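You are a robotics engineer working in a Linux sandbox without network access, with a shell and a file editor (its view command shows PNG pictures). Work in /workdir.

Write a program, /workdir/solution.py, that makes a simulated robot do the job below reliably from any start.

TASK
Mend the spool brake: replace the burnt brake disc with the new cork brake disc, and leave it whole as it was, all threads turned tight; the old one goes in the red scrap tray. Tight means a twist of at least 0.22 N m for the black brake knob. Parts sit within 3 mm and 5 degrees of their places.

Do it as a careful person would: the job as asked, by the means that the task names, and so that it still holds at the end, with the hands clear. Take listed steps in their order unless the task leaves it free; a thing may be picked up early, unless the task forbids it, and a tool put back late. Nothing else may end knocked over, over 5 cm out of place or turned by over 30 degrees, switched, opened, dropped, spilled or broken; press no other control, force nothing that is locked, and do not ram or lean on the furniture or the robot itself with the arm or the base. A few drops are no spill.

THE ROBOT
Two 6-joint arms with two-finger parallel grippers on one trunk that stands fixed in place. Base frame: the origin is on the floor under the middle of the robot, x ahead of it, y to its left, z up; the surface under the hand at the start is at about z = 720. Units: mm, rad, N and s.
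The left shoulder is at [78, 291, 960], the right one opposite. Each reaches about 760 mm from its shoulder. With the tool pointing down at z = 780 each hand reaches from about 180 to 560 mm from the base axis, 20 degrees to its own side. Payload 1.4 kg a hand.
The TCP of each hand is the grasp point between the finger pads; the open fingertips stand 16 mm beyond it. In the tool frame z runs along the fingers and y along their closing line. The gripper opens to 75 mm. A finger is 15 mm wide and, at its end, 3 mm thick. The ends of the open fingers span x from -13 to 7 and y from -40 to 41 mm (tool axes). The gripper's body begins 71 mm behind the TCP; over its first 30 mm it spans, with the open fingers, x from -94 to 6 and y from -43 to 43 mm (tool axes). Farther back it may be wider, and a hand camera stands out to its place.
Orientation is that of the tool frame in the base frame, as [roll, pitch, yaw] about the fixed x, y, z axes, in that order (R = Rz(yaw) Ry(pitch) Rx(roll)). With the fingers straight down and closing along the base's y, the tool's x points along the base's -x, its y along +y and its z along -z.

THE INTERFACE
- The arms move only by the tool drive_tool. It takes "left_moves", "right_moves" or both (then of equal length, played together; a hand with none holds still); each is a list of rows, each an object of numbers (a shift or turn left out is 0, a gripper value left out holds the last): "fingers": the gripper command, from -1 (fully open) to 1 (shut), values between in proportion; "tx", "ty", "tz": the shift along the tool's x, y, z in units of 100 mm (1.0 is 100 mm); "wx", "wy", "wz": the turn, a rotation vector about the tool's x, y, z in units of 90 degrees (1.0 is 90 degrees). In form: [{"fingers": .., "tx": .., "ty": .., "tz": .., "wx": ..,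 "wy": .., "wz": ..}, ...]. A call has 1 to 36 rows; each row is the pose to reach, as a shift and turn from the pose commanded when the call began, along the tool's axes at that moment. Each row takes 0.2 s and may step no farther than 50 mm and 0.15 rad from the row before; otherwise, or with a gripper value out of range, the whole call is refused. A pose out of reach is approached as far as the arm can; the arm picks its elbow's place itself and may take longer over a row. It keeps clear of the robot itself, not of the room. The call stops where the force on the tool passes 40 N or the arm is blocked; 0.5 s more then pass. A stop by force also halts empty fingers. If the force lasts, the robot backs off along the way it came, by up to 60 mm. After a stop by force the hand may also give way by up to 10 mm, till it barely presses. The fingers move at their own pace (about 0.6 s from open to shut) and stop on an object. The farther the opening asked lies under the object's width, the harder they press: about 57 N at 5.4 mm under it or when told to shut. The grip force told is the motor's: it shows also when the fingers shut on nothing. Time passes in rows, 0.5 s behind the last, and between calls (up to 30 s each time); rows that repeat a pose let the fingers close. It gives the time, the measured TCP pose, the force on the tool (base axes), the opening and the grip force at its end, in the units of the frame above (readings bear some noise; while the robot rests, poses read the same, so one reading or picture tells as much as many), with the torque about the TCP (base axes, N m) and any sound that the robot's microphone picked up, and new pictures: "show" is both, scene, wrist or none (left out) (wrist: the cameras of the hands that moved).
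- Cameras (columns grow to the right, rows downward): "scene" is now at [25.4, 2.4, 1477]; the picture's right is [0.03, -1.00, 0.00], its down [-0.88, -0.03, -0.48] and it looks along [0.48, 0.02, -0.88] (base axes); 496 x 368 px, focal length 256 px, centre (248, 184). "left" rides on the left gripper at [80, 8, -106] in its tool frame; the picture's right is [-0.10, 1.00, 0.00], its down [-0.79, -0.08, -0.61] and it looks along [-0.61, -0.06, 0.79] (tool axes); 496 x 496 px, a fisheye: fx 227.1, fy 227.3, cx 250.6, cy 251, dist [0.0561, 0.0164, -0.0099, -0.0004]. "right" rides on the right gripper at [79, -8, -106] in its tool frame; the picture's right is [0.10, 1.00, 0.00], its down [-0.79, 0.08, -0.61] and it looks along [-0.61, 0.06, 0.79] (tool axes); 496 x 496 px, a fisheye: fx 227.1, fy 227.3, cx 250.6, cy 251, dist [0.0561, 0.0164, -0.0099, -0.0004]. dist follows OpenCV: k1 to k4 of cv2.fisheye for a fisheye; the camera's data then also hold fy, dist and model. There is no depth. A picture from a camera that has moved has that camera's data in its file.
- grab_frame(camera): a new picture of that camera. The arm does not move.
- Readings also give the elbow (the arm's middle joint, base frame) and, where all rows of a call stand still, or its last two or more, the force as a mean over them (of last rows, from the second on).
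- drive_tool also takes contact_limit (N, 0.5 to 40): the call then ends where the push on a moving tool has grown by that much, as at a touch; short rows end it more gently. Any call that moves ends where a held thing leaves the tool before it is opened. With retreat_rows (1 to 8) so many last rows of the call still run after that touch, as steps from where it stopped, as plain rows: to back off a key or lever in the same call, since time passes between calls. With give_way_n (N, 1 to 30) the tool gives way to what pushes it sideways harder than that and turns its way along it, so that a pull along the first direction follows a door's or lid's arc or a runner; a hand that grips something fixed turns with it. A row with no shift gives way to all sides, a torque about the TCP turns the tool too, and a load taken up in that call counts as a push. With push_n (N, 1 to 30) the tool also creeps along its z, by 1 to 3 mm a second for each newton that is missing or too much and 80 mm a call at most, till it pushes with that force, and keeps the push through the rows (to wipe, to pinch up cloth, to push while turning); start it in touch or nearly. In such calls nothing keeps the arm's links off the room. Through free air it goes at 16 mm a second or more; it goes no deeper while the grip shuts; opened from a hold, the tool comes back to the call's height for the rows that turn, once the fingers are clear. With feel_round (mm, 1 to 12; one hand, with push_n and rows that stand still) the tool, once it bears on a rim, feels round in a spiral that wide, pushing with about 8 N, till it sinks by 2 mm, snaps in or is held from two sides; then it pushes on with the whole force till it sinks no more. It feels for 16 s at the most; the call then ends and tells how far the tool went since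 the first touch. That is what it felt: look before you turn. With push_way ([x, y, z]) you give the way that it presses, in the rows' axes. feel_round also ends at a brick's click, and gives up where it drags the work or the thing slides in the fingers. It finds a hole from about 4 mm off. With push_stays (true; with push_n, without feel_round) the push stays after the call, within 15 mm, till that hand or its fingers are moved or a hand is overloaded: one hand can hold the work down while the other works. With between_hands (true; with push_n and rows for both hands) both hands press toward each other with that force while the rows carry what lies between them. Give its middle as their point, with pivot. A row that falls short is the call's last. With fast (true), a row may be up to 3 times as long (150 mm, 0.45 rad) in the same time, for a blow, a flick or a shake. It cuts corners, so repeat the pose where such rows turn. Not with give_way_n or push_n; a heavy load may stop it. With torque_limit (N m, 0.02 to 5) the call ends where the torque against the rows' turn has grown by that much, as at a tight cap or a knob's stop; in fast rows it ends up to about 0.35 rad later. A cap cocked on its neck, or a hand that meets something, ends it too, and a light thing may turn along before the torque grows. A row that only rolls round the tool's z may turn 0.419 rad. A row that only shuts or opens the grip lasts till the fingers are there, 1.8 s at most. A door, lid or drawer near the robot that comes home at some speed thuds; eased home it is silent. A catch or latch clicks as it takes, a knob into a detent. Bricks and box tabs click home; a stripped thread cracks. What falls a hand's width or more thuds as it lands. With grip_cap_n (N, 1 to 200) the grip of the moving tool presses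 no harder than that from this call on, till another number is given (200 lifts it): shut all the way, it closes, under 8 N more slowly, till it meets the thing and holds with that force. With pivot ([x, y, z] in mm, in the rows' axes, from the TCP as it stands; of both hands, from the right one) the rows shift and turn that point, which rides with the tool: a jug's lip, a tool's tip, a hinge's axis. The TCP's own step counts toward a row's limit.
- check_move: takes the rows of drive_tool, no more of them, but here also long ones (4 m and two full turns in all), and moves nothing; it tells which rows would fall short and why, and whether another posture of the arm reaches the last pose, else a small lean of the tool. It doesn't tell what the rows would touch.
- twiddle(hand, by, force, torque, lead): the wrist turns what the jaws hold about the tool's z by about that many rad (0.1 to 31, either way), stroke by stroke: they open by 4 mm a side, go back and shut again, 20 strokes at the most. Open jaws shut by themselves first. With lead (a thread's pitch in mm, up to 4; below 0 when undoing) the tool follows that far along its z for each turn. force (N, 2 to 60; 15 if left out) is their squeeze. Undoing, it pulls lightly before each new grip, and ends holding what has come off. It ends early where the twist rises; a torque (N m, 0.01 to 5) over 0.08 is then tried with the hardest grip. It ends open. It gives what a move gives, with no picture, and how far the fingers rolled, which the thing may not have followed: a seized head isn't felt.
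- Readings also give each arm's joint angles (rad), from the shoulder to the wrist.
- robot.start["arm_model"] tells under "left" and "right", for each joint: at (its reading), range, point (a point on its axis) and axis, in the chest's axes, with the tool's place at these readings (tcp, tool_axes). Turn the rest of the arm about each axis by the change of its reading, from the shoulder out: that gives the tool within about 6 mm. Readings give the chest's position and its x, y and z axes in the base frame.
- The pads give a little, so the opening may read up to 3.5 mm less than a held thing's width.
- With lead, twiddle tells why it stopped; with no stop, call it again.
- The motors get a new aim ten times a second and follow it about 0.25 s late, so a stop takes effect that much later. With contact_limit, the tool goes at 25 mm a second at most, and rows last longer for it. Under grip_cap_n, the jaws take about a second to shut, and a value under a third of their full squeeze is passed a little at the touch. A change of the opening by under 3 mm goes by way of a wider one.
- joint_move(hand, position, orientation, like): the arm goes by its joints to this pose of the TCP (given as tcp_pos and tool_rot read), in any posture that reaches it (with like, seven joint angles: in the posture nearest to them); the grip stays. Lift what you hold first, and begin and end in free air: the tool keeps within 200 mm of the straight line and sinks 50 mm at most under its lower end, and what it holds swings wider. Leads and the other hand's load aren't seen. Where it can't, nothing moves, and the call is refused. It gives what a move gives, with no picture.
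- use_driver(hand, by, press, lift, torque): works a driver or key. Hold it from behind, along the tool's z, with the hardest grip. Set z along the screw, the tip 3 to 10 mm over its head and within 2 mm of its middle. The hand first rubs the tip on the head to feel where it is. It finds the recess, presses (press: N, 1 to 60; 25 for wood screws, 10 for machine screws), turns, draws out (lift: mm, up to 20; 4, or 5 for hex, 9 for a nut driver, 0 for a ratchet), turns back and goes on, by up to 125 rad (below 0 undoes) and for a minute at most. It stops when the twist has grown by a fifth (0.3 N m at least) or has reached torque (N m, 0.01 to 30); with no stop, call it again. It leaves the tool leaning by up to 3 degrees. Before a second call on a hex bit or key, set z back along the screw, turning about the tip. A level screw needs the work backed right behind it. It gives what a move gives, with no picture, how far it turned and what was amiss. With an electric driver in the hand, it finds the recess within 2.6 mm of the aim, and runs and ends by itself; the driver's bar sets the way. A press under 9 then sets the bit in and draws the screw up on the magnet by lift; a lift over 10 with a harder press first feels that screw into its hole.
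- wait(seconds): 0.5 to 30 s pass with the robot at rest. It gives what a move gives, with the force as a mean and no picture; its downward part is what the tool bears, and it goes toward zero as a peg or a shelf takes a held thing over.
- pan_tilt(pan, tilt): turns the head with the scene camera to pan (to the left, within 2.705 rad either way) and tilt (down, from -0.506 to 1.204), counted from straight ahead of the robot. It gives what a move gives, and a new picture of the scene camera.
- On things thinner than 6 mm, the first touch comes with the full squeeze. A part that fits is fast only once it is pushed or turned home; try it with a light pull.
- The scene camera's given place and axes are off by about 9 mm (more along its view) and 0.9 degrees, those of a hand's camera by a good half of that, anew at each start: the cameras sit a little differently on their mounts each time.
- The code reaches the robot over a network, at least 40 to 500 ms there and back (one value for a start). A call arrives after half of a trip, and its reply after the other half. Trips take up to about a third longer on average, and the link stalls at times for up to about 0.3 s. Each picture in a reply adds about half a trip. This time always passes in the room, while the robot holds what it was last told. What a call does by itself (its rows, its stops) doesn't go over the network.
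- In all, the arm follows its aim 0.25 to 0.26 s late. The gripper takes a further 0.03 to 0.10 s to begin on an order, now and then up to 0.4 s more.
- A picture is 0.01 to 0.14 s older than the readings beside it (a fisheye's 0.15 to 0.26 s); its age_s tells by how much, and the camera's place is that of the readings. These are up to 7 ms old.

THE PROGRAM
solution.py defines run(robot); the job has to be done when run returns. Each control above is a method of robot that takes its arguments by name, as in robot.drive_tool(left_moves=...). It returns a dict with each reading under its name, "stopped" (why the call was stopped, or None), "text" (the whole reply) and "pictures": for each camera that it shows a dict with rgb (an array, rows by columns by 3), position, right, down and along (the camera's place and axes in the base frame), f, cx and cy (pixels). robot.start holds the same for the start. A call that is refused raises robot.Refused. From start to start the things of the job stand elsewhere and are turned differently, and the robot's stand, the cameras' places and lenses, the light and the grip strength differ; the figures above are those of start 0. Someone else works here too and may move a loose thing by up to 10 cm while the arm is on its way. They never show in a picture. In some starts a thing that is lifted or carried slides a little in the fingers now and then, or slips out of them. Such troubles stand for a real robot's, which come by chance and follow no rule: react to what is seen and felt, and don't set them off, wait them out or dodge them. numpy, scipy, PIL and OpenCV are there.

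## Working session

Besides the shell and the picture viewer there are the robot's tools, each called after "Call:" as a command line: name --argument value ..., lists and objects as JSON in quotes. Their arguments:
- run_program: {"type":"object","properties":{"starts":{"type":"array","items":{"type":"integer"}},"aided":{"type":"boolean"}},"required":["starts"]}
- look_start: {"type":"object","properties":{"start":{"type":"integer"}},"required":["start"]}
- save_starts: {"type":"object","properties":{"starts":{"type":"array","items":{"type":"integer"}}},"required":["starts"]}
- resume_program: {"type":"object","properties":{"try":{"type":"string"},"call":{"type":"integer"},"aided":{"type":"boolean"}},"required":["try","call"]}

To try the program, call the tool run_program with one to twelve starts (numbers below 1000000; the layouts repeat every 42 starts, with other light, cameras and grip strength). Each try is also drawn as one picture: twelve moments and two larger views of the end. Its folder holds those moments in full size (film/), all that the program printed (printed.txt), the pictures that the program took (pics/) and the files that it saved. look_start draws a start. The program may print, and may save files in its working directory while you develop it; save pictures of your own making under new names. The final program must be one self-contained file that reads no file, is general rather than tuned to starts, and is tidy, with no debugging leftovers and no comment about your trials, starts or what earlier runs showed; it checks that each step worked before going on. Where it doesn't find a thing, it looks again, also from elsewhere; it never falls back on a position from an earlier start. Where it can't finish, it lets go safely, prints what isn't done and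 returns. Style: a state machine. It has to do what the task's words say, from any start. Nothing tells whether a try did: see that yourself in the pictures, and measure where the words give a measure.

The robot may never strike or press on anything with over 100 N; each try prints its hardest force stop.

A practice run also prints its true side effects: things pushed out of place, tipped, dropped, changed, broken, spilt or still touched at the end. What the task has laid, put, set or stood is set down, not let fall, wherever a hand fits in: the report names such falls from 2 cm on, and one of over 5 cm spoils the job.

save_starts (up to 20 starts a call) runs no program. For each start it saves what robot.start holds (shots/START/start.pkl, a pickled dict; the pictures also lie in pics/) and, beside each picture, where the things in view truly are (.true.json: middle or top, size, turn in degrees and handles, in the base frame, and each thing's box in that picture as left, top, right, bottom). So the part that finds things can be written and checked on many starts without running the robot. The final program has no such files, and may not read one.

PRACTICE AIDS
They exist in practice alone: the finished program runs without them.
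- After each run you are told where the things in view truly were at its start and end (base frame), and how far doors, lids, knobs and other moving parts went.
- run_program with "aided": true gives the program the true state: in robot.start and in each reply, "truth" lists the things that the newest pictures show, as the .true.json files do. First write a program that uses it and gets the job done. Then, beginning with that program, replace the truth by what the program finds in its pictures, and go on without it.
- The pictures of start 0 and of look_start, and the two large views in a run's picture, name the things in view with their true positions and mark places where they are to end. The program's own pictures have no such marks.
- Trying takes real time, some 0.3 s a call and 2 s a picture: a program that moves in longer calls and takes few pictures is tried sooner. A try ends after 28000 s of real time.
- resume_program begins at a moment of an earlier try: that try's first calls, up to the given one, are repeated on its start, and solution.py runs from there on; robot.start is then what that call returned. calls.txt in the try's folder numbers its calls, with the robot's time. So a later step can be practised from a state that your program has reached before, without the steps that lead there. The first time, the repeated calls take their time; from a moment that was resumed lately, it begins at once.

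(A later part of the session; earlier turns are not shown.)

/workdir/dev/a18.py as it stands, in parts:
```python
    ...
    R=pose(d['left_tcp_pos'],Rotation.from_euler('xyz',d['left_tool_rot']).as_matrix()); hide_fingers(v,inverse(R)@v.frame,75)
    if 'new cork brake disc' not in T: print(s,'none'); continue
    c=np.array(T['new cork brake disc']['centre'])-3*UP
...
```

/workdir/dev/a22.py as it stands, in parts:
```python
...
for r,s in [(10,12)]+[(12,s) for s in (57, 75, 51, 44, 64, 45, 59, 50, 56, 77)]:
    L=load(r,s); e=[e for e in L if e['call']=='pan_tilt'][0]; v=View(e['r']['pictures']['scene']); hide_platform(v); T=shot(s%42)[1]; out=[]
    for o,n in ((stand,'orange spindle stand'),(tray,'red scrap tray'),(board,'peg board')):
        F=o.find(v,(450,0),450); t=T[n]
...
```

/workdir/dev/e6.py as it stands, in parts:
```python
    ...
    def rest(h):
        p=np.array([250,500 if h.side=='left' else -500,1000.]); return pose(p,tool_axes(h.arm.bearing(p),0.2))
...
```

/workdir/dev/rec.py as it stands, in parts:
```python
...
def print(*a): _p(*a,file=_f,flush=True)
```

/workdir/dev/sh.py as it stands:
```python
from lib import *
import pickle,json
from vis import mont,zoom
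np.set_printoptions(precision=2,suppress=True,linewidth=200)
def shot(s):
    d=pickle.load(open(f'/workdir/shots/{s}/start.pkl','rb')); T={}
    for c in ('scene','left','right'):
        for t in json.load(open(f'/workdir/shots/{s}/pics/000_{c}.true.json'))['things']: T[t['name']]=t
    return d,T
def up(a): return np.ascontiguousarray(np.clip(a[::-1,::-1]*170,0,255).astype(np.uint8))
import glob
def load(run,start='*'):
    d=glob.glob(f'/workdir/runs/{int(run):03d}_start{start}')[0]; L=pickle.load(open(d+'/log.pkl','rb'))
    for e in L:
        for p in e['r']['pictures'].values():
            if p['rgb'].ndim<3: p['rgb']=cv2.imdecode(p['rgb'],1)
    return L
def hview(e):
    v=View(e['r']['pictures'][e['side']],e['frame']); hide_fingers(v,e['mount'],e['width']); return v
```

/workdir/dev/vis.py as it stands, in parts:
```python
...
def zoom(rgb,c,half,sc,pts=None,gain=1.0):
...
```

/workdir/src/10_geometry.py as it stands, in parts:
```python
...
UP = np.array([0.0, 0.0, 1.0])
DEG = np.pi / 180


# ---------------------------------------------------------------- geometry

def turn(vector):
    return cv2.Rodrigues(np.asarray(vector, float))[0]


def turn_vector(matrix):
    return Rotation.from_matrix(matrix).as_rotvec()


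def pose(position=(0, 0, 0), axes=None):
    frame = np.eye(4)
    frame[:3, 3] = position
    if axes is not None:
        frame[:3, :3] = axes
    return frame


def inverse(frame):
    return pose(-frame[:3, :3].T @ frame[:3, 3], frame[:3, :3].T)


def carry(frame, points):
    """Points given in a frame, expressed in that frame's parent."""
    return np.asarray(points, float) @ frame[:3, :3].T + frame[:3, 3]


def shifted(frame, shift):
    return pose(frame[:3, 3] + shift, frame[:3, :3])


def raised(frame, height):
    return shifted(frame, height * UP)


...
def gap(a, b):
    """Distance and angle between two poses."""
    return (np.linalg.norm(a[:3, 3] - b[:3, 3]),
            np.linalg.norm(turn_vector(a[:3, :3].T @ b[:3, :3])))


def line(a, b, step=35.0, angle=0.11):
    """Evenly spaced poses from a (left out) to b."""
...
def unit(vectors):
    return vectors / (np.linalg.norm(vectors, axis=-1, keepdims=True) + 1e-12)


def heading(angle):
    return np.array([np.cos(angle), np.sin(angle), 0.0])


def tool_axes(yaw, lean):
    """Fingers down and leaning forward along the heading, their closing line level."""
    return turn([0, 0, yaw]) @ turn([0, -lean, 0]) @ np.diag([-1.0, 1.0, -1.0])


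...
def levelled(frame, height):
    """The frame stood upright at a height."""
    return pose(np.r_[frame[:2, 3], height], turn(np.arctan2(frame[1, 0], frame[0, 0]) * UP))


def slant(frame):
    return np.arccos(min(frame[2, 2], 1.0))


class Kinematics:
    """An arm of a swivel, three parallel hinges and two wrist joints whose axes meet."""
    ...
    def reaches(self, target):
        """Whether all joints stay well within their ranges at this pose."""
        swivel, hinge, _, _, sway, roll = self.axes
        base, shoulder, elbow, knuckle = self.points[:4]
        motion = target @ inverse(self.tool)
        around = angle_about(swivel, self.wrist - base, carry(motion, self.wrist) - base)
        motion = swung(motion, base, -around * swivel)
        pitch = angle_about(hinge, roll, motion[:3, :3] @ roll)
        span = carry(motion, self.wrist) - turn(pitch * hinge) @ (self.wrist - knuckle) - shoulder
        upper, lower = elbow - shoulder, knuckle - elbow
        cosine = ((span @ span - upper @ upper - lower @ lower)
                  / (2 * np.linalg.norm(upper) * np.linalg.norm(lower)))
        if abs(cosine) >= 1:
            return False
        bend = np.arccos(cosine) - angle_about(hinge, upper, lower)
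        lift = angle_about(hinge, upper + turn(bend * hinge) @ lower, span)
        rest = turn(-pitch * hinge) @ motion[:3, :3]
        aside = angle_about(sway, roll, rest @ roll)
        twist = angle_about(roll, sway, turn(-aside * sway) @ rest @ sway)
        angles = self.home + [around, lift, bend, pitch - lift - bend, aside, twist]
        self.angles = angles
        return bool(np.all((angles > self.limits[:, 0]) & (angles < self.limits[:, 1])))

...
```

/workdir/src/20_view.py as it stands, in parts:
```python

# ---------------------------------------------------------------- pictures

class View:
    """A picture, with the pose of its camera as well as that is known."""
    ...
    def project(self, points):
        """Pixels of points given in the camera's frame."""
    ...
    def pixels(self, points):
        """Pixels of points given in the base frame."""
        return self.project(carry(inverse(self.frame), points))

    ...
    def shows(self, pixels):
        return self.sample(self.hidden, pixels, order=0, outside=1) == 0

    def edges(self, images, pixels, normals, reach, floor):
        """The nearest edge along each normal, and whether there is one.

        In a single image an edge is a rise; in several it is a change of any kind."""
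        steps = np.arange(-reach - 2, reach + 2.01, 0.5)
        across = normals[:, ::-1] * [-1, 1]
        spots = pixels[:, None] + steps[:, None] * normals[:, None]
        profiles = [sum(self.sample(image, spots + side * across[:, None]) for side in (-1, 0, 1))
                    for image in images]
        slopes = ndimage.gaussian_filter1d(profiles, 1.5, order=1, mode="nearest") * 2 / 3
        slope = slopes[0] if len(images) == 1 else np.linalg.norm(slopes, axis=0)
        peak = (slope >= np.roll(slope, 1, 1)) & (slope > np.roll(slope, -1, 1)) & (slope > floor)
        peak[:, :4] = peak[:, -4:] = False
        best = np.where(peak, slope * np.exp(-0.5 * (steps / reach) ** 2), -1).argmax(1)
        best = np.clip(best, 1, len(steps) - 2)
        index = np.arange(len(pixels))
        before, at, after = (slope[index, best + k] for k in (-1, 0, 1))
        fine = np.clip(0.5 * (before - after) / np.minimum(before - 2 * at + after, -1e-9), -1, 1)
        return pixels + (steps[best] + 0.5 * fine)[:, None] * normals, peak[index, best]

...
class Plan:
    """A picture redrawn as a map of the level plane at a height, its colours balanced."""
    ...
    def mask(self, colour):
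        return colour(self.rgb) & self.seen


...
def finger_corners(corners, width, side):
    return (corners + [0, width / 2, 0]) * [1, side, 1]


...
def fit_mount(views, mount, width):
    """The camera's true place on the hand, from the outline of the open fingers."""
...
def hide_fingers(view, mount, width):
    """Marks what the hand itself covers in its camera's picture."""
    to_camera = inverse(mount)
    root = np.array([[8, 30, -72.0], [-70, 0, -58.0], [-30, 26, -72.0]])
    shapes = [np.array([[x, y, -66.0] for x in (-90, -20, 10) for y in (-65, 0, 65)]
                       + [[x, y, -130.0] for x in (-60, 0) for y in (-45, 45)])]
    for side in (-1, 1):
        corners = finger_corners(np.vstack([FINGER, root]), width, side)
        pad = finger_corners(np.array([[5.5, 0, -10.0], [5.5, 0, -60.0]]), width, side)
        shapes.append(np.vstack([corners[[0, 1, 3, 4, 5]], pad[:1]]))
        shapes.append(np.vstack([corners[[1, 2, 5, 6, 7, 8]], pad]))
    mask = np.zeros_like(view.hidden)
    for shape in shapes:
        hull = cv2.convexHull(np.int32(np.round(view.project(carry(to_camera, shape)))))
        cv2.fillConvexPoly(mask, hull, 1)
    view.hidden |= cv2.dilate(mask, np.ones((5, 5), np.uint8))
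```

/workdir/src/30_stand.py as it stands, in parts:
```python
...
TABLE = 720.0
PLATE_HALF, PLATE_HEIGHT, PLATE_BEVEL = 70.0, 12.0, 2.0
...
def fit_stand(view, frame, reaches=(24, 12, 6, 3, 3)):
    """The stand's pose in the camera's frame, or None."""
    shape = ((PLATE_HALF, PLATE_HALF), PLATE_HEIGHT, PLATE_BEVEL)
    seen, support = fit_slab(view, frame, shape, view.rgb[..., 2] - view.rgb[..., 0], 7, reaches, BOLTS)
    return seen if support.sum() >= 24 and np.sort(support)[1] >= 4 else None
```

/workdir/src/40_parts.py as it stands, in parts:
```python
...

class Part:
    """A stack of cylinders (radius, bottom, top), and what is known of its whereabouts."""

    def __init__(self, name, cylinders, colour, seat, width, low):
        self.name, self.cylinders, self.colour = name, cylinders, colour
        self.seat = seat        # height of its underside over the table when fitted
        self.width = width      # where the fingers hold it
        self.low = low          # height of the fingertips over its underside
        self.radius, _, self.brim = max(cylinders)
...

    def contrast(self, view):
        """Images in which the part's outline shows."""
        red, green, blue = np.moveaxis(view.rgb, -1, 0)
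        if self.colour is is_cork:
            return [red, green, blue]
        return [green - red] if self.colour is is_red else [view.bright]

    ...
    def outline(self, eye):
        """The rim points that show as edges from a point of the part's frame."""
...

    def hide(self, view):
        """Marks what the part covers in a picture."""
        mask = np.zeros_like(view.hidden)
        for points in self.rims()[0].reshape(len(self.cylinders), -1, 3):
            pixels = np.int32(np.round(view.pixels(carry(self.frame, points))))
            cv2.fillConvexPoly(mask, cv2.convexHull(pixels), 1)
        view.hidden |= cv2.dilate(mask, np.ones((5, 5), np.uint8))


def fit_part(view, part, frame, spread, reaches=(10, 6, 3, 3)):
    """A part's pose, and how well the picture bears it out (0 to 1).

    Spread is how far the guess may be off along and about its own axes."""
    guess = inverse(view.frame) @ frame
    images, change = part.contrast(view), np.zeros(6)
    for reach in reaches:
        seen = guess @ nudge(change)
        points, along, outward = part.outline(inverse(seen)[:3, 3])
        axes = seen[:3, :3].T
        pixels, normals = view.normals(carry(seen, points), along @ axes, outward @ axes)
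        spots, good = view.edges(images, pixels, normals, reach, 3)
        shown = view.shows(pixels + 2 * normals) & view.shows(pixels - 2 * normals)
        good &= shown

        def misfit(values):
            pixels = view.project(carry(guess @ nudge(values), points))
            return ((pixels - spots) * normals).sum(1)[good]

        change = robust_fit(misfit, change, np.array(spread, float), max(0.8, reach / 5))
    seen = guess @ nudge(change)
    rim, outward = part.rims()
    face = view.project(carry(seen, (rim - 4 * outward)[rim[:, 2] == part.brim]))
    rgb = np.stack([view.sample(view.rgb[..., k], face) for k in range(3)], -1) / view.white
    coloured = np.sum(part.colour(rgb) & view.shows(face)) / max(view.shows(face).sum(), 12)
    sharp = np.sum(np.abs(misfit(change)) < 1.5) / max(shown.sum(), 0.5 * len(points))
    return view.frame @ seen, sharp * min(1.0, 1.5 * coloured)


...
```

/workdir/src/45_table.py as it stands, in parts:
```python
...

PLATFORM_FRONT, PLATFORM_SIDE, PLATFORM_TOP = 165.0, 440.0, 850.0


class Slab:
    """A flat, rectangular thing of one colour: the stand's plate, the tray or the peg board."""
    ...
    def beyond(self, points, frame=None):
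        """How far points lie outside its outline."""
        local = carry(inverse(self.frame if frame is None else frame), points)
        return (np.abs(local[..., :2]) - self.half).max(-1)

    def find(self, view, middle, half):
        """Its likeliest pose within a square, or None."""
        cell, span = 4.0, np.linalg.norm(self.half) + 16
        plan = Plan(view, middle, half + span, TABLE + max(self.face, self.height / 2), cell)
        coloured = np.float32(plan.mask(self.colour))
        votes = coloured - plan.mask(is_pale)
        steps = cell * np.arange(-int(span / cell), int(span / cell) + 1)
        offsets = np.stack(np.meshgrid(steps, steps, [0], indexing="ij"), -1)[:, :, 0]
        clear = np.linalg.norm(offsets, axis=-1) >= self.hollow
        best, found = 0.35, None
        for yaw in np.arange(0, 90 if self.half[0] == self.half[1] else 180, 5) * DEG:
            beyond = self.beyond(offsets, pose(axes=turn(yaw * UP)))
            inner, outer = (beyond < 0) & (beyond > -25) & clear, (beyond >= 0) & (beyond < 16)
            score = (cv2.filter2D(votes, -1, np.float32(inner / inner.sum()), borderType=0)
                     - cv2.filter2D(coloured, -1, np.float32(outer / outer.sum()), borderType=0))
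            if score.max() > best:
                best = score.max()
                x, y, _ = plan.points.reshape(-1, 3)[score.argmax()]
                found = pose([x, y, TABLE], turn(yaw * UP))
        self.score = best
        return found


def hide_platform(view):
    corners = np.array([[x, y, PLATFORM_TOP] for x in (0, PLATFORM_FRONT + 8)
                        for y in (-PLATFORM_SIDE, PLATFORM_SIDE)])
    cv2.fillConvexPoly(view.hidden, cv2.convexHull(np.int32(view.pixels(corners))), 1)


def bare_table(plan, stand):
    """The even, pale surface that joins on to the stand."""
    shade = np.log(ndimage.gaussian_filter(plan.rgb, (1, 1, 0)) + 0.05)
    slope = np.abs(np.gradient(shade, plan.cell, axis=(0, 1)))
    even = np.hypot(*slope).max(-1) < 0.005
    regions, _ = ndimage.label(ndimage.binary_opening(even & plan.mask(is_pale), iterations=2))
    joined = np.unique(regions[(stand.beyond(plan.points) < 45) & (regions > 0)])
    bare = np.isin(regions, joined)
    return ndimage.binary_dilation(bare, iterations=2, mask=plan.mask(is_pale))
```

```bash
cd /workdir; python3 - <<'E'
s=open('src/10_geometry.py').read()
s=s.replace("        self.angles = angles\n","")
open('src/10_geometry.py','w').write(s)

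s=open('src/20_view.py').read()
s=s.replace('''    def edges(self, images''','''    def hide(self, pixels):
        """Marks the hull of these pixels as covered."""
        hull = cv2.convexHull(np.int32(np.round(pixels)))
        cv2.fillConvexPoly(self.hidden, hull, 1)
        cv2.polylines(self.hidden, [hull], True, 1, 4)

    def edges(self, images''')
a=s.index("    mask = np.zeros_like(view.hidden)\n    for shape in shapes:")
s=s[:a]+'''    for shape in shapes:
        view.hide(view.project(carry(to_camera, shape)))


def hand_points(opening):
    """Points that span the fingers, the gripper's body and the camera, in tool axes."""
    finger = np.array([[7, 1, 18.5], [-7, 1, 17], [6, 8, -10], [-25, 6, -10], [6, 17, -32],
                       [-48, 10, -30], [6, 26, -55], [-70, 12, -58]])
    body = [[x, y, -71] for x in (-94, -44, 6) for y in (-55, -20, 20, 55)]
    camera = [[x, y, z] for x in (40, 66, 94) for y in (-22, 0, 22) for z in (-96, -118)]
    return np.vstack([finger_corners(finger, opening, side) for side in (-1, 1)] + [body, camera])
'''
open('src/20_view.py','w').write(s)

s=open('src/40_parts.py').read()
a=s.index('class Part:'); b=s.index('    def contrast')
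s=s[:a]+'''PAD = np.array([1.5, 0.0, 13.0])


class Part:
    """A stack of cylinders (radius, bottom, top), and what is known of its whereabouts."""

    def __init__(self, name, cylinders, colour, seat, width, low):
        self.name, self.cylinders, self.colour = name, cylinders, colour
        self.seat = seat        # height of its underside over the table when fitted
        self.width = width      # where the fingers hold it
        self.low = low          # height of the fingertips over its underside
        self.radius, _, self.brim = max(cylinders)
        self.height = cylinders[-1][2]
        self.base, self.local = None, None
        self.missing = False

    @property
    def frame(self):
        """Pose of the middle of its underside."""
        return self.local if self.base is None else self.base.frame @ self.local

    def put(self, base, frame):
        """Notes where it is, and what it goes with: the stand, the tray, a part, a hand or None."""
        self.base, self.missing = base, False
        self.local = frame if base is None else inverse(base.frame) @ frame

    def hold(self, lean):
        """Its best pose in a hand that leans so far."""
        axes = tool_axes(0, lean)
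        pad_height = ((PAD - hand_points(0)[:2]) @ axes[2]).max()
        return inverse(pose((self.low + pad_height) * UP - axes @ PAD, axes))

'''+s[b:]
a=s.index('        mask = np.zeros_like(view.hidden)'); b=s.index('def fit_part')
s=s[:a]+'''        for points in self.rims()[0].reshape(len(self.cylinders), -1, 3):
            view.hide(view.pixels(carry(self.frame, points)))


def grasp(frame, yaw, hold):
    """The hand's pose that goes with a part's pose and hold, seen from a heading."""
    tilt = turn(unit(np.cross(UP, frame[:3, 2])) * slant(frame))
    return pose(frame[:3, 3], tilt @ turn(yaw * UP)) @ inverse(hold)


'''+s[b:]
open('src/40_parts.py','w').write(s)

s=open('src/45_table.py').read()
s=s.replace("        self.score = best\n","").replace("best, found = 0.35, None","best, found = 0.42, None")
s=s.replace('''    def find(self, view''','''    def hide(self, view):
        edge = np.linspace(-1, 1, 5)
        box = np.array([[x, y, z] for x in edge for y in edge for z in (0, 1)])
        view.hide(view.pixels(carry(self.frame, box * np.r_[self.half + 8, self.height])))

    def find(self, view''')
a=s.index('def hide_platform'); b=s.index('def bare_table')
s=s[:a]+s[b:]+'''

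class Bench:
    """What is known of the table and of the things on it."""

    def __init__(self):
        self.stand = Slab("stand", (PLATE_HALF, PLATE_HALF), PLATE_HEIGHT, 15, is_orange, 50)
        self.tray = Slab("scrap tray", (65, 80), 4, 30, is_red)
        self.board = Slab("peg board", (85, 135), 12, 30, is_wood)
        self.knob = Part("knob", [(14, 0, 12), (21, 12, 24)], is_dark, 72, 42, 6)
        self.bush = Part("bush", [(16, 0, 12)], is_red, 60, 32, 2.5)
        self.hub = Part("hub", [(45.7, 0, 4), (25, 4, 36)], is_dark, 24, 49, 12)
        self.burnt = Part("burnt disc", [(28.15, 0, 6)], is_dark, 18, 56, -3.5)
        self.cork = Part("cork disc", [(28, 0, 6)], is_cork, 18, 56, -3.5)
        self.parts = [self.knob, self.bush, self.hub, self.burnt, self.cork]
        self.plan = self.bare = self.clutter = None

    @property
    def slabs(self):
        return [slab for slab in (self.stand, self.tray, self.board) if slab.frame is not None]

    def survey(self, view):
        """Charts the table from a picture of the head's camera."""
        for slab in (self.stand, self.tray, self.board):
            slab.frame = slab.find(view, MIDDLE, 450)
            if slab.frame is None:
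                raise Trouble(f"the {slab.name} is not in sight")
        seen = fit_stand(view, self.stand.frame, (3, 2, 2))
        if seen is not None:
            self.stand.frame[:3, :3] = levelled(view.frame @ seen, TABLE)[:3, :3]
        self.plan = Plan(view, MIDDLE, 560, TABLE, 4.0)
        self.bare = bare_table(self.plan, self.stand)
        self.clutter = self.plan.seen & ~self.plan.mask(is_pale)
        for slab in self.slabs:
            self.clutter &= slab.beyond(self.plan.points) > 24

    def seat(self, part):
        return raised(self.stand.frame, part.seat)

    def apart(self, point):
        """How far each cell of the chart lies from a point, seen from above."""
        return np.linalg.norm(self.plan.points[..., :2] - point[:2], axis=-1)

    def others(self, part):
        """The parts whose places are known, but for this one and what rides on it."""
        return [other for other in self.parts if other is not part and not other.missing
                and other.local is not None and (part is None or other.base is not part)]

    def heights(self, part):
        """The top of everything but this part, widened a little."""
        heights = np.where(self.clutter, TABLE + CLUTTER_HEIGHT, TABLE)
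        for slab in self.slabs:
            heights[slab.beyond(self.plan.points) < 0] = TABLE + slab.height
        heights[self.tray.beyond(self.plan.points) < -6] = TABLE + self.tray.face
        heights[self.apart(self.stand.frame[:3, 3]) < 8] = TABLE + SPINDLE_TOP
        for other in self.others(part):
            apart = self.apart(other.frame[:3, 3])
            for radius, _, top in other.cylinders:
                heights[apart < radius] = np.maximum(heights[apart < radius], other.frame[2, 3] + top)
        return ndimage.maximum_filter(heights, 5)

    def depths(self, heights, points):
        """How deep points lie under these heights."""
        cells = np.round((points[:, :2] - self.plan.points[0, 0, :2]) / self.plan.cell)
        return heights[tuple(np.int32(cells).clip(0, len(heights) - 1).T)] - points[:, 2]

    def spots(self, part, kept=None):
        """Places on the bare table with room for a part and the fingers, each with its cost."""
        free = self.bare.copy()
        for slab in self.slabs:
            free &= slab.beyond(self.plan.points) > 6
        for other in self.others(part):
            free &= self.apart(other.frame[:3, 3]) > other.radius + 12
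        if kept is not None:
            free &= self.apart(kept[:3, 3]) > self.hub.radius + 12
        spare = ndimage.distance_transform_edt(free) * self.plan.cell - max(part.radius, 38)
        cost = 0.04 * self.apart(self.stand.frame[:3, 3]) + 0.6 * np.maximum(16 - spare, 0)
        cost[spare < 0] = np.inf
        spots = []
        while len(spots) < 14 and cost.min() < np.inf:
            point = self.plan.points.reshape(-1, 3)[cost.argmin()]
            spots.append((cost.min(), pose(point)))
            cost[self.apart(point) < 30] = np.inf
        return spots

    def surface(self, point):
        """Height of the surface on which a part would lie there."""
        return TABLE + max([slab.face for slab in self.slabs if slab.beyond(point) < 0], default=0)
'''
s=s.replace("PLATFORM_FRONT, PLATFORM_SIDE, PLATFORM_TOP = 165.0, 440.0, 850.0\n","MIDDLE = np.array([450.0, 0.0, TABLE])\nCLUTTER_HEIGHT = 70.0\n")
open('src/45_table.py','w').write(s)
s=open('src/30_stand.py').read()
s=s.replace("BOLTS =","SPINDLE_TOP = 81.0\nBOLTS =",1)
open('src/30_stand.py','w').write(s)
s=open('src/10_geometry.py').read()
s=s.replace('''DEG = np.pi / 180
''','''DEG = np.pi / 180


class Trouble(Exception):
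    """A step did not work."""
''')
open('src/10_geometry.py','w').write(s)
E
cat > src/50_hand.py <<'E'


# ---------------------------------------------------------------- an arm with its hand

OPEN = 75.0
PLATFORM_FRONT, PLATFORM_SIDE, PLATFORM_TOP = 174.0, 445.0, 856.0


class Hand:
    """Its poses are true ones: the readings, corrected by what its camera last saw."""

    def __init__(self, robot, side):
        self.robot, self.side = robot, side
        start = robot.start
        chest = pose(start["chest position"],
                     Rotation.from_matrix(np.array(start["chest axes"]).T).as_matrix())
        self.arm = Kinematics(start["arm_model"][side], chest)
        self.take(start)
        self.command = self.reading
        self.offset, self.tilt, self.corrected = np.zeros(3), np.eye(3), False
        self.open_views = [View(start["pictures"][side])]
        self.mount = inverse(self.reading) @ self.open_views[0].frame
        self.told_mount, self.calibrated = self.mount, False

    def take(self, reply):
        self.reply = reply
        axes = Rotation.from_euler("xyz", reply[self.side + "_tool_rot"]).as_matrix()
        self.reading = pose(reply[self.side + "_tcp_pos"], axes)
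        self.width = reply[self.side + "_width"]
        self.force = np.array(reply[self.side + "_ft_force"])
        self.moment = np.array(reply[self.side + "_moment"])

    def as_true(self, frame):
        return pose(frame[:3, 3] + self.offset, self.tilt @ frame[:3, :3])

    def as_read(self, frame):
        return pose(frame[:3, 3] - self.offset, self.tilt.T @ frame[:3, :3])

    @property
    def frame(self):
        return self.as_true(self.reading)

    @property
    def aim(self):
        return self.as_true(self.command)

    def correct(self, camera):
        """Takes in the camera's true pose."""
        true = camera @ inverse(self.mount)
        self.offset = true[:3, 3] - self.reading[:3, 3]
        self.tilt = true[:3, :3] @ self.reading[:3, :3].T
        self.corrected = True

    def bearing(self, frame):
        return self.arm.bearing(frame[:3, 3])

    def platform_depth(self, frame):
        """How far the hand would have to rise to be clear of the robot's own platform."""
        points = carry(self.as_read(frame), hand_points(OPEN))
        over = (points[:, 0] < PLATFORM_FRONT) & (np.abs(points[:, 1]) < PLATFORM_SIDE)
        return np.max(PLATFORM_TOP - points[over, 2], initial=-np.inf)

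    def reaches(self, frame):
        """Whether it gets there and well above, with something to spare."""
        farther = shifted(frame, 12 * heading(self.bearing(frame)))
        return self.platform_depth(frame) <= 0 and all(
            self.arm.reaches(self.as_read(each)) for each in (frame, farther, raised(farther, 70)))

    def steer(self, target):
        """The aim that makes up for the soft arm's present lag."""
        lag = self.aim[:3, 3] - self.frame[:3, 3]
        sag = turn_vector(self.aim[:3, :3] @ self.frame[:3, :3].T)
        return pose(target[:3, 3] + lag.clip(-14, 14), turn(sag.clip(-0.1, 0.1)) @ target[:3, :3])

    def run(self, steps, **options):
        """Plays (pose as read, opening or None) pairs; tells why it stopped, if it did."""
        for first in range(0, len(steps), 36):
            batch, rows = steps[first:first + 36], []
            for frame, opening in batch:
                step = inverse(self.command) @ frame
                values = np.r_[step[:3, 3] / 100, turn_vector(step[:3, :3]) / (90 * DEG)]
                rows.append(dict(zip(("tx", "ty", "tz", "wx", "wy", "wz"), values.tolist())))
                if opening is not None:
                    rows[-1]["fingers"] = float(1 - 2 * opening / OPEN)
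            self.take(self.robot.drive_tool(**{self.side + "_moves": rows}, **options))
            self.command = batch[-1][0]
            short = "out of reach" in self.reply["text"] or gap(self.command, self.reading)[0] > 30
            if self.reply["stopped"] or short:
                self.command = self.reading
                return self.reply["stopped"] or "the arm fell short"
        return None

    def go(self, *stations, step=35.0, opening=None, **options):
        """Moves in straight lines and comes to rest."""
        frames, last = [], self.aim
        for station in stations:
            frames += line(last, station, step) + [station]
            last = station
        stopped = self.run([(self.as_read(frame), opening) for frame in frames + [last]], **options)
        if stopped:
            raise Trouble(stopped)

    def view(self):
        picture = self.reply["pictures"][self.side]
        if not self.calibrated and self.width > OPEN - 1:
            self.open_views.append(View(picture))
            mount, share = fit_mount(self.open_views[-3:], self.told_mount, OPEN)
            if share > 0.5:
                self.mount, self.calibrated = mount, share > 0.75
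        view = View(picture, self.frame @ self.mount)
        hide_fingers(view, self.mount, self.width)
        return view

    def look(self, *stations, **options):
        self.go(*stations, show="wrist", **options)
        return self.view()
E
cat > src/60_plan.py <<'E'


# ---------------------------------------------------------------- choosing hands and postures

LEANS = np.array([-20, -14, -8, 0, 7, 13, 19, 25, 30, 35]) * DEG
VEERS = np.array([0, -12, 12, -25, 25, -40, 40, -55, 55, -70, 70]) * DEG
EASY_LEAN = 11 * DEG
RELAY_COST = 14.0

Posture = namedtuple("Posture", "cost frame yaw")
Route = namedtuple("Route", "cost hand hold take give")


def cheapest(options):
    return min((option for option in options if option is not None),
               key=lambda option: option.cost, default=None)


class Planner:
    """Weighs the ways of handling one part: the hand should lean little and touch nothing."""

    def __init__(self, bench, part):
        self.bench, self.part = bench, part
        self.heights = bench.heights(part)
        self.points = hand_points(OPEN)

    def intrusion(self, frame):
        depths = self.bench.depths(self.heights, carry(frame, self.points))
        depths[self.points[:, 2] > 0] -= 14
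        return np.maximum(depths + 8, 0).sum()

    def posture(self, hand, hold, places, swing=0.0):
        """The best of these (cost, pose) places and a heading there, or None."""
        options = []
        for cost, frame in places:
            for veer in VEERS:
                yaw = hand.bearing(frame) + veer
                grasps = [grasp(frame, yaw + side, hold) for side in {-swing, 0.0, swing}]
                price = cost + 0.1 * abs(veer) / DEG + 0.5 * max(map(self.intrusion, grasps))
                options.append((Posture(price, frame, yaw), grasps))
        options.sort(key=lambda option: option[0].cost)
        return next((posture for posture, grasps in options if all(map(hand.reaches, grasps))), None)

    def route(self, hands, source, places, swing=0.0):
        """The best way to take the part and set it down at one of the places, or None."""
        best = None
        for lean in sorted(LEANS, key=lambda lean: abs(lean - EASY_LEAN)):
            hold, cost = self.part.hold(lean), 0.35 * abs(lean - EASY_LEAN) / DEG
            for hand in hands:
                take = self.posture(hand, hold, [(cost, source)], swing)
                if take is None or best and take.cost + min(c for c, _ in places) >= best.cost:
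                    continue
                give = self.posture(hand, hold, places)
                if give is not None:
                    best = cheapest([best, Route(take.cost + give.cost, hand, hold, take, give)])
        return best

    def relay(self, hands, every_hand, source, places):
        """The first leg of the best way by a spot on the table, or None."""
        legs = []
        for spot in self.bench.spots(self.part)[:8]:
            first = self.route(hands, source, [spot])
            second = first and self.route(every_hand, spot[1], places)
            if second:
                legs.append(first._replace(cost=first.cost + second.cost + RELAY_COST))
        return cheapest(legs)

    def safe_level(self, hand, start, goal, hold):
        """The lowest height at which the hand, with what it holds, can pass between two poses."""
        points = self.points
        if hold is not None:
            rims = self.part.rims()[0][::4]
            points = np.vstack([points, carry(hold, rims), carry(hold, rims / 2), hold[:3, 3]])
        return max(frame[2, 3] + max(self.bench.depths(self.heights, carry(frame, points)).max() + 18,
                                     hand.platform_depth(frame) + 10)
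                   for frame in [start] + line(start, goal, 10.0, 0.06))
E
sed -i '1s/^/from collections import namedtuple\n\n/' src/10_geometry.py
dev/build.sh; cd dev; cat > parts.py <<'E'
from sh import *
B=Bench(); knob,bush,hub,burnt,cork=B.parts; stand,tray,board=B.stand,B.tray,B.board
def draw(v,part,F,sc=3,half=60,gain=1.6):
    seen=inverse(v.frame)@F; p,_,_=part.outline(inverse(seen)[:3,3]); px=v.pixels(carry(F,p)); sh=v.shows(px)
    return zoom(v.rgb,px.mean(0),half,sc,[(px[sh],(0,255,0)),(px[~sh],(255,0,255))],gain=gain)
def truth(L):
    T={}
    for e in L:
        for t in e['r'].get('truth') or []: T.setdefault(t['name'],t)
    return T
class Fake:
    def __init__(s,start): s.start=start
E
cat > a24.py <<'E'
from parts import *
import time
def d(r):
    if r is None: return 'NONE'
    lean=np.arcsin(inverse(r.hold)[0,2])/DEG
    return '%s L%d c%.0f v%d>(%d,%d)v%d'%(r.hand.side[0],round(lean),r.cost,round((r.take.yaw-r.hand.bearing(r.take.frame))/DEG),*r.give.frame[:2,3],round((r.give.yaw-r.hand.bearing(r.give.frame))/DEG))
for r,s in [(10,12)]+[(12,s) for s in (57, 75, 51, 44, 64, 45, 59, 50, 56, 77)]:
    L=load(r,s); e=[e for e in L if e['call']=='pan_tilt'][0]; v=View(e['r']['pictures']['scene']); T=shot(s%42)[1]
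    v.hide(v.pixels(np.array([[x,y,850] for x in (0,174) for y in (-445,445.)])))
    t0=time.time(); B=Bench(); B.survey(v); H=[Hand(Fake(L[0]['r']),x) for x in ('left','right')]
    off=np.r_[B.stand.frame[:2,3]-T['orange spindle stand']['centre'][:2],0]
    for h in H: h.offset=off
    yaw=(turn_vector(B.stand.frame[:3,:3])[2]/DEG-T['orange spindle stand']['yaw']+45)%90-45
    for p in B.parts[:4]: p.put(B.stand,B.seat(p))
    B.bush.put(B.hub,B.bush.frame); B.cork.put(None,pose(np.array(T['new cork brake disc']['centre'])-3*UP+off))
    t1=time.time()
    rh=Planner(B,B.hub).route(H,B.hub.frame,B.spots(B.hub))
    rk=Planner(B,B.knob).route(H,raised(B.knob.frame,5),B.spots(B.knob,rh.give.frame),45*DEG)
    if rk: B.knob.put(None,rk.give.frame)
    B.hub.put(None,rh.give.frame)
    tr=[(0.1*np.hypot(x,y),B.tray.frame@pose([x,y,4])) for x,y in ((0,0),(0,20),(0,-20))]
    rb=Planner(B,B.burnt).route(H,B.burnt.frame,tr); B.burnt.put(None,tr[0][1])
    P=Planner(B,B.cork); rc=P.route(H,B.cork.frame,[(0,B.seat(B.cork))]); t2=time.time(); rr=P.relay(H,H,B.cork.frame,[(0,B.seat(B.cork))])
    print(s,'yaw %.1f'%yaw,'hub',d(rh),'| knob',d(rk),'| burnt',d(rb),'| cork',d(rc),'| relay',d(rr),'t %.1f %.1f %.1f'%(t1-t0,t2-t1,time.time()-t2))
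E
python3 a24.py
```

```text
12 yaw -0.5 hub l L13 c6 v0>(430,340)v0 | knob l L13 c6 v0>(394,68)v0 | burnt l L35 c8 v0>(608,94)v0 | cork l L-8 c17 v0>(413,199)v0 | relay l L-8 c42 v0>(274,180)v0 t 2.2 1.3 1.0
57 yaw 0.1 hub l L13 c7 v0>(422,56)v0 | knob l L13 c6 v0>(338,140)v0 | burnt l L35 c8 v0>(612,82)v0 | cork l L-8 c17 v0>(457,211)v0 | relay l L-8 c41 v0>(454,368)v-12 t 2.7 1.7 1.9
75 yaw 1.2 hub l L13 c6 v0>(534,200)v0 | knob l L13 c6 v0>(394,304)v0 | burnt l L30 c7 v0>(556,30)v0 | cork l L-8 c18 v-12>(393,167)v0 | relay l L-8 c39 v-12>(350,28)v0 t 2.6 1.7 2.4
51 yaw 1.1 hub l L13 c7 v0>(394,-32)v0 | knob r L13 c7 v0>(374,-172)v0 | burnt r L0 c5 v12>(276,-305)v0 | cork l L7 c10 v-12>(253,-76)v0 | relay r L25 c35 v0>(454,-128)v0 t 2.8 1.9 2.3
44 yaw 1.0 hub r L13 c11 v0>(326,-212)v0 | knob r L19 c9 v0>(570,-128)v0 | burnt r L13 c2 v0>(484,-269)v-12 | cork l L19 c8 v0>(421,-80)v0 | relay r L35 c39 v0>(330,-324)v0 t 2.0 1.3 2.3
64 yaw 1.1 hub r L13 c7 v0>(346,-108)v0 | knob r L13 c6 v0>(342,44)v0 | burnt r L13 c1 v0>(468,-237)v0 | cork l L19 c8 v0>(469,-16)v0 | relay l L30 c46 v0>(590,56)v-12 t 2.8 1.2 2.0
45 yaw -0.7 hub r L13 c10 v0>(362,-188)v0 | knob r L13 c8 v0>(362,-8)v0 | burnt r L13 c1 v0>(456,-321)v0 | cork l L30 c13 v-12>(469,-96)v0 | relay NONE t 2.6 1.2 1.4
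59 yaw -0.2 hub r L13 c6 v0>(354,-104)v0 | knob r L13 c9 v0>(314,-208)v0 | burnt r L13 c1 v0>(404,-349)v0 | cork NONE | relay l L13 c31 v0>(406,-12)v0 t 3.0 1.1 1.8
50 yaw 0.2 hub l L25 c11 v0>(358,8)v0 | knob l L35 c14 v0>(610,136)v0 | burnt r L30 c7 v0>(380,-205)v0 | cork l L25 c10 v0>(497,35)v0 | relay l L30 c46 v40>(606,224)v0 t 2.1 1.1 1.4
56 yaw 0.2 hub r L13 c7 v0>(454,-292)v0 | knob r L13 c10 v0>(502,-40)v0 | burnt r L7 c5 v0>(284,-341)v-40 | cork r L13 c8 v12>(389,-144)v0 | relay r L13 c34 v12>(482,-400)v0 t 1.9 1.0 2.2
77 yaw 0.7 hub l L13 c6 v0>(274,12)v0 | knob r L19 c8 v0>(466,-80)v0 | burnt r L13 c1 v0>(308,-141)v0 | cork l L13 c7 v0>(413,51)v0 | relay NONE t 2.2 2.0 1.9
```

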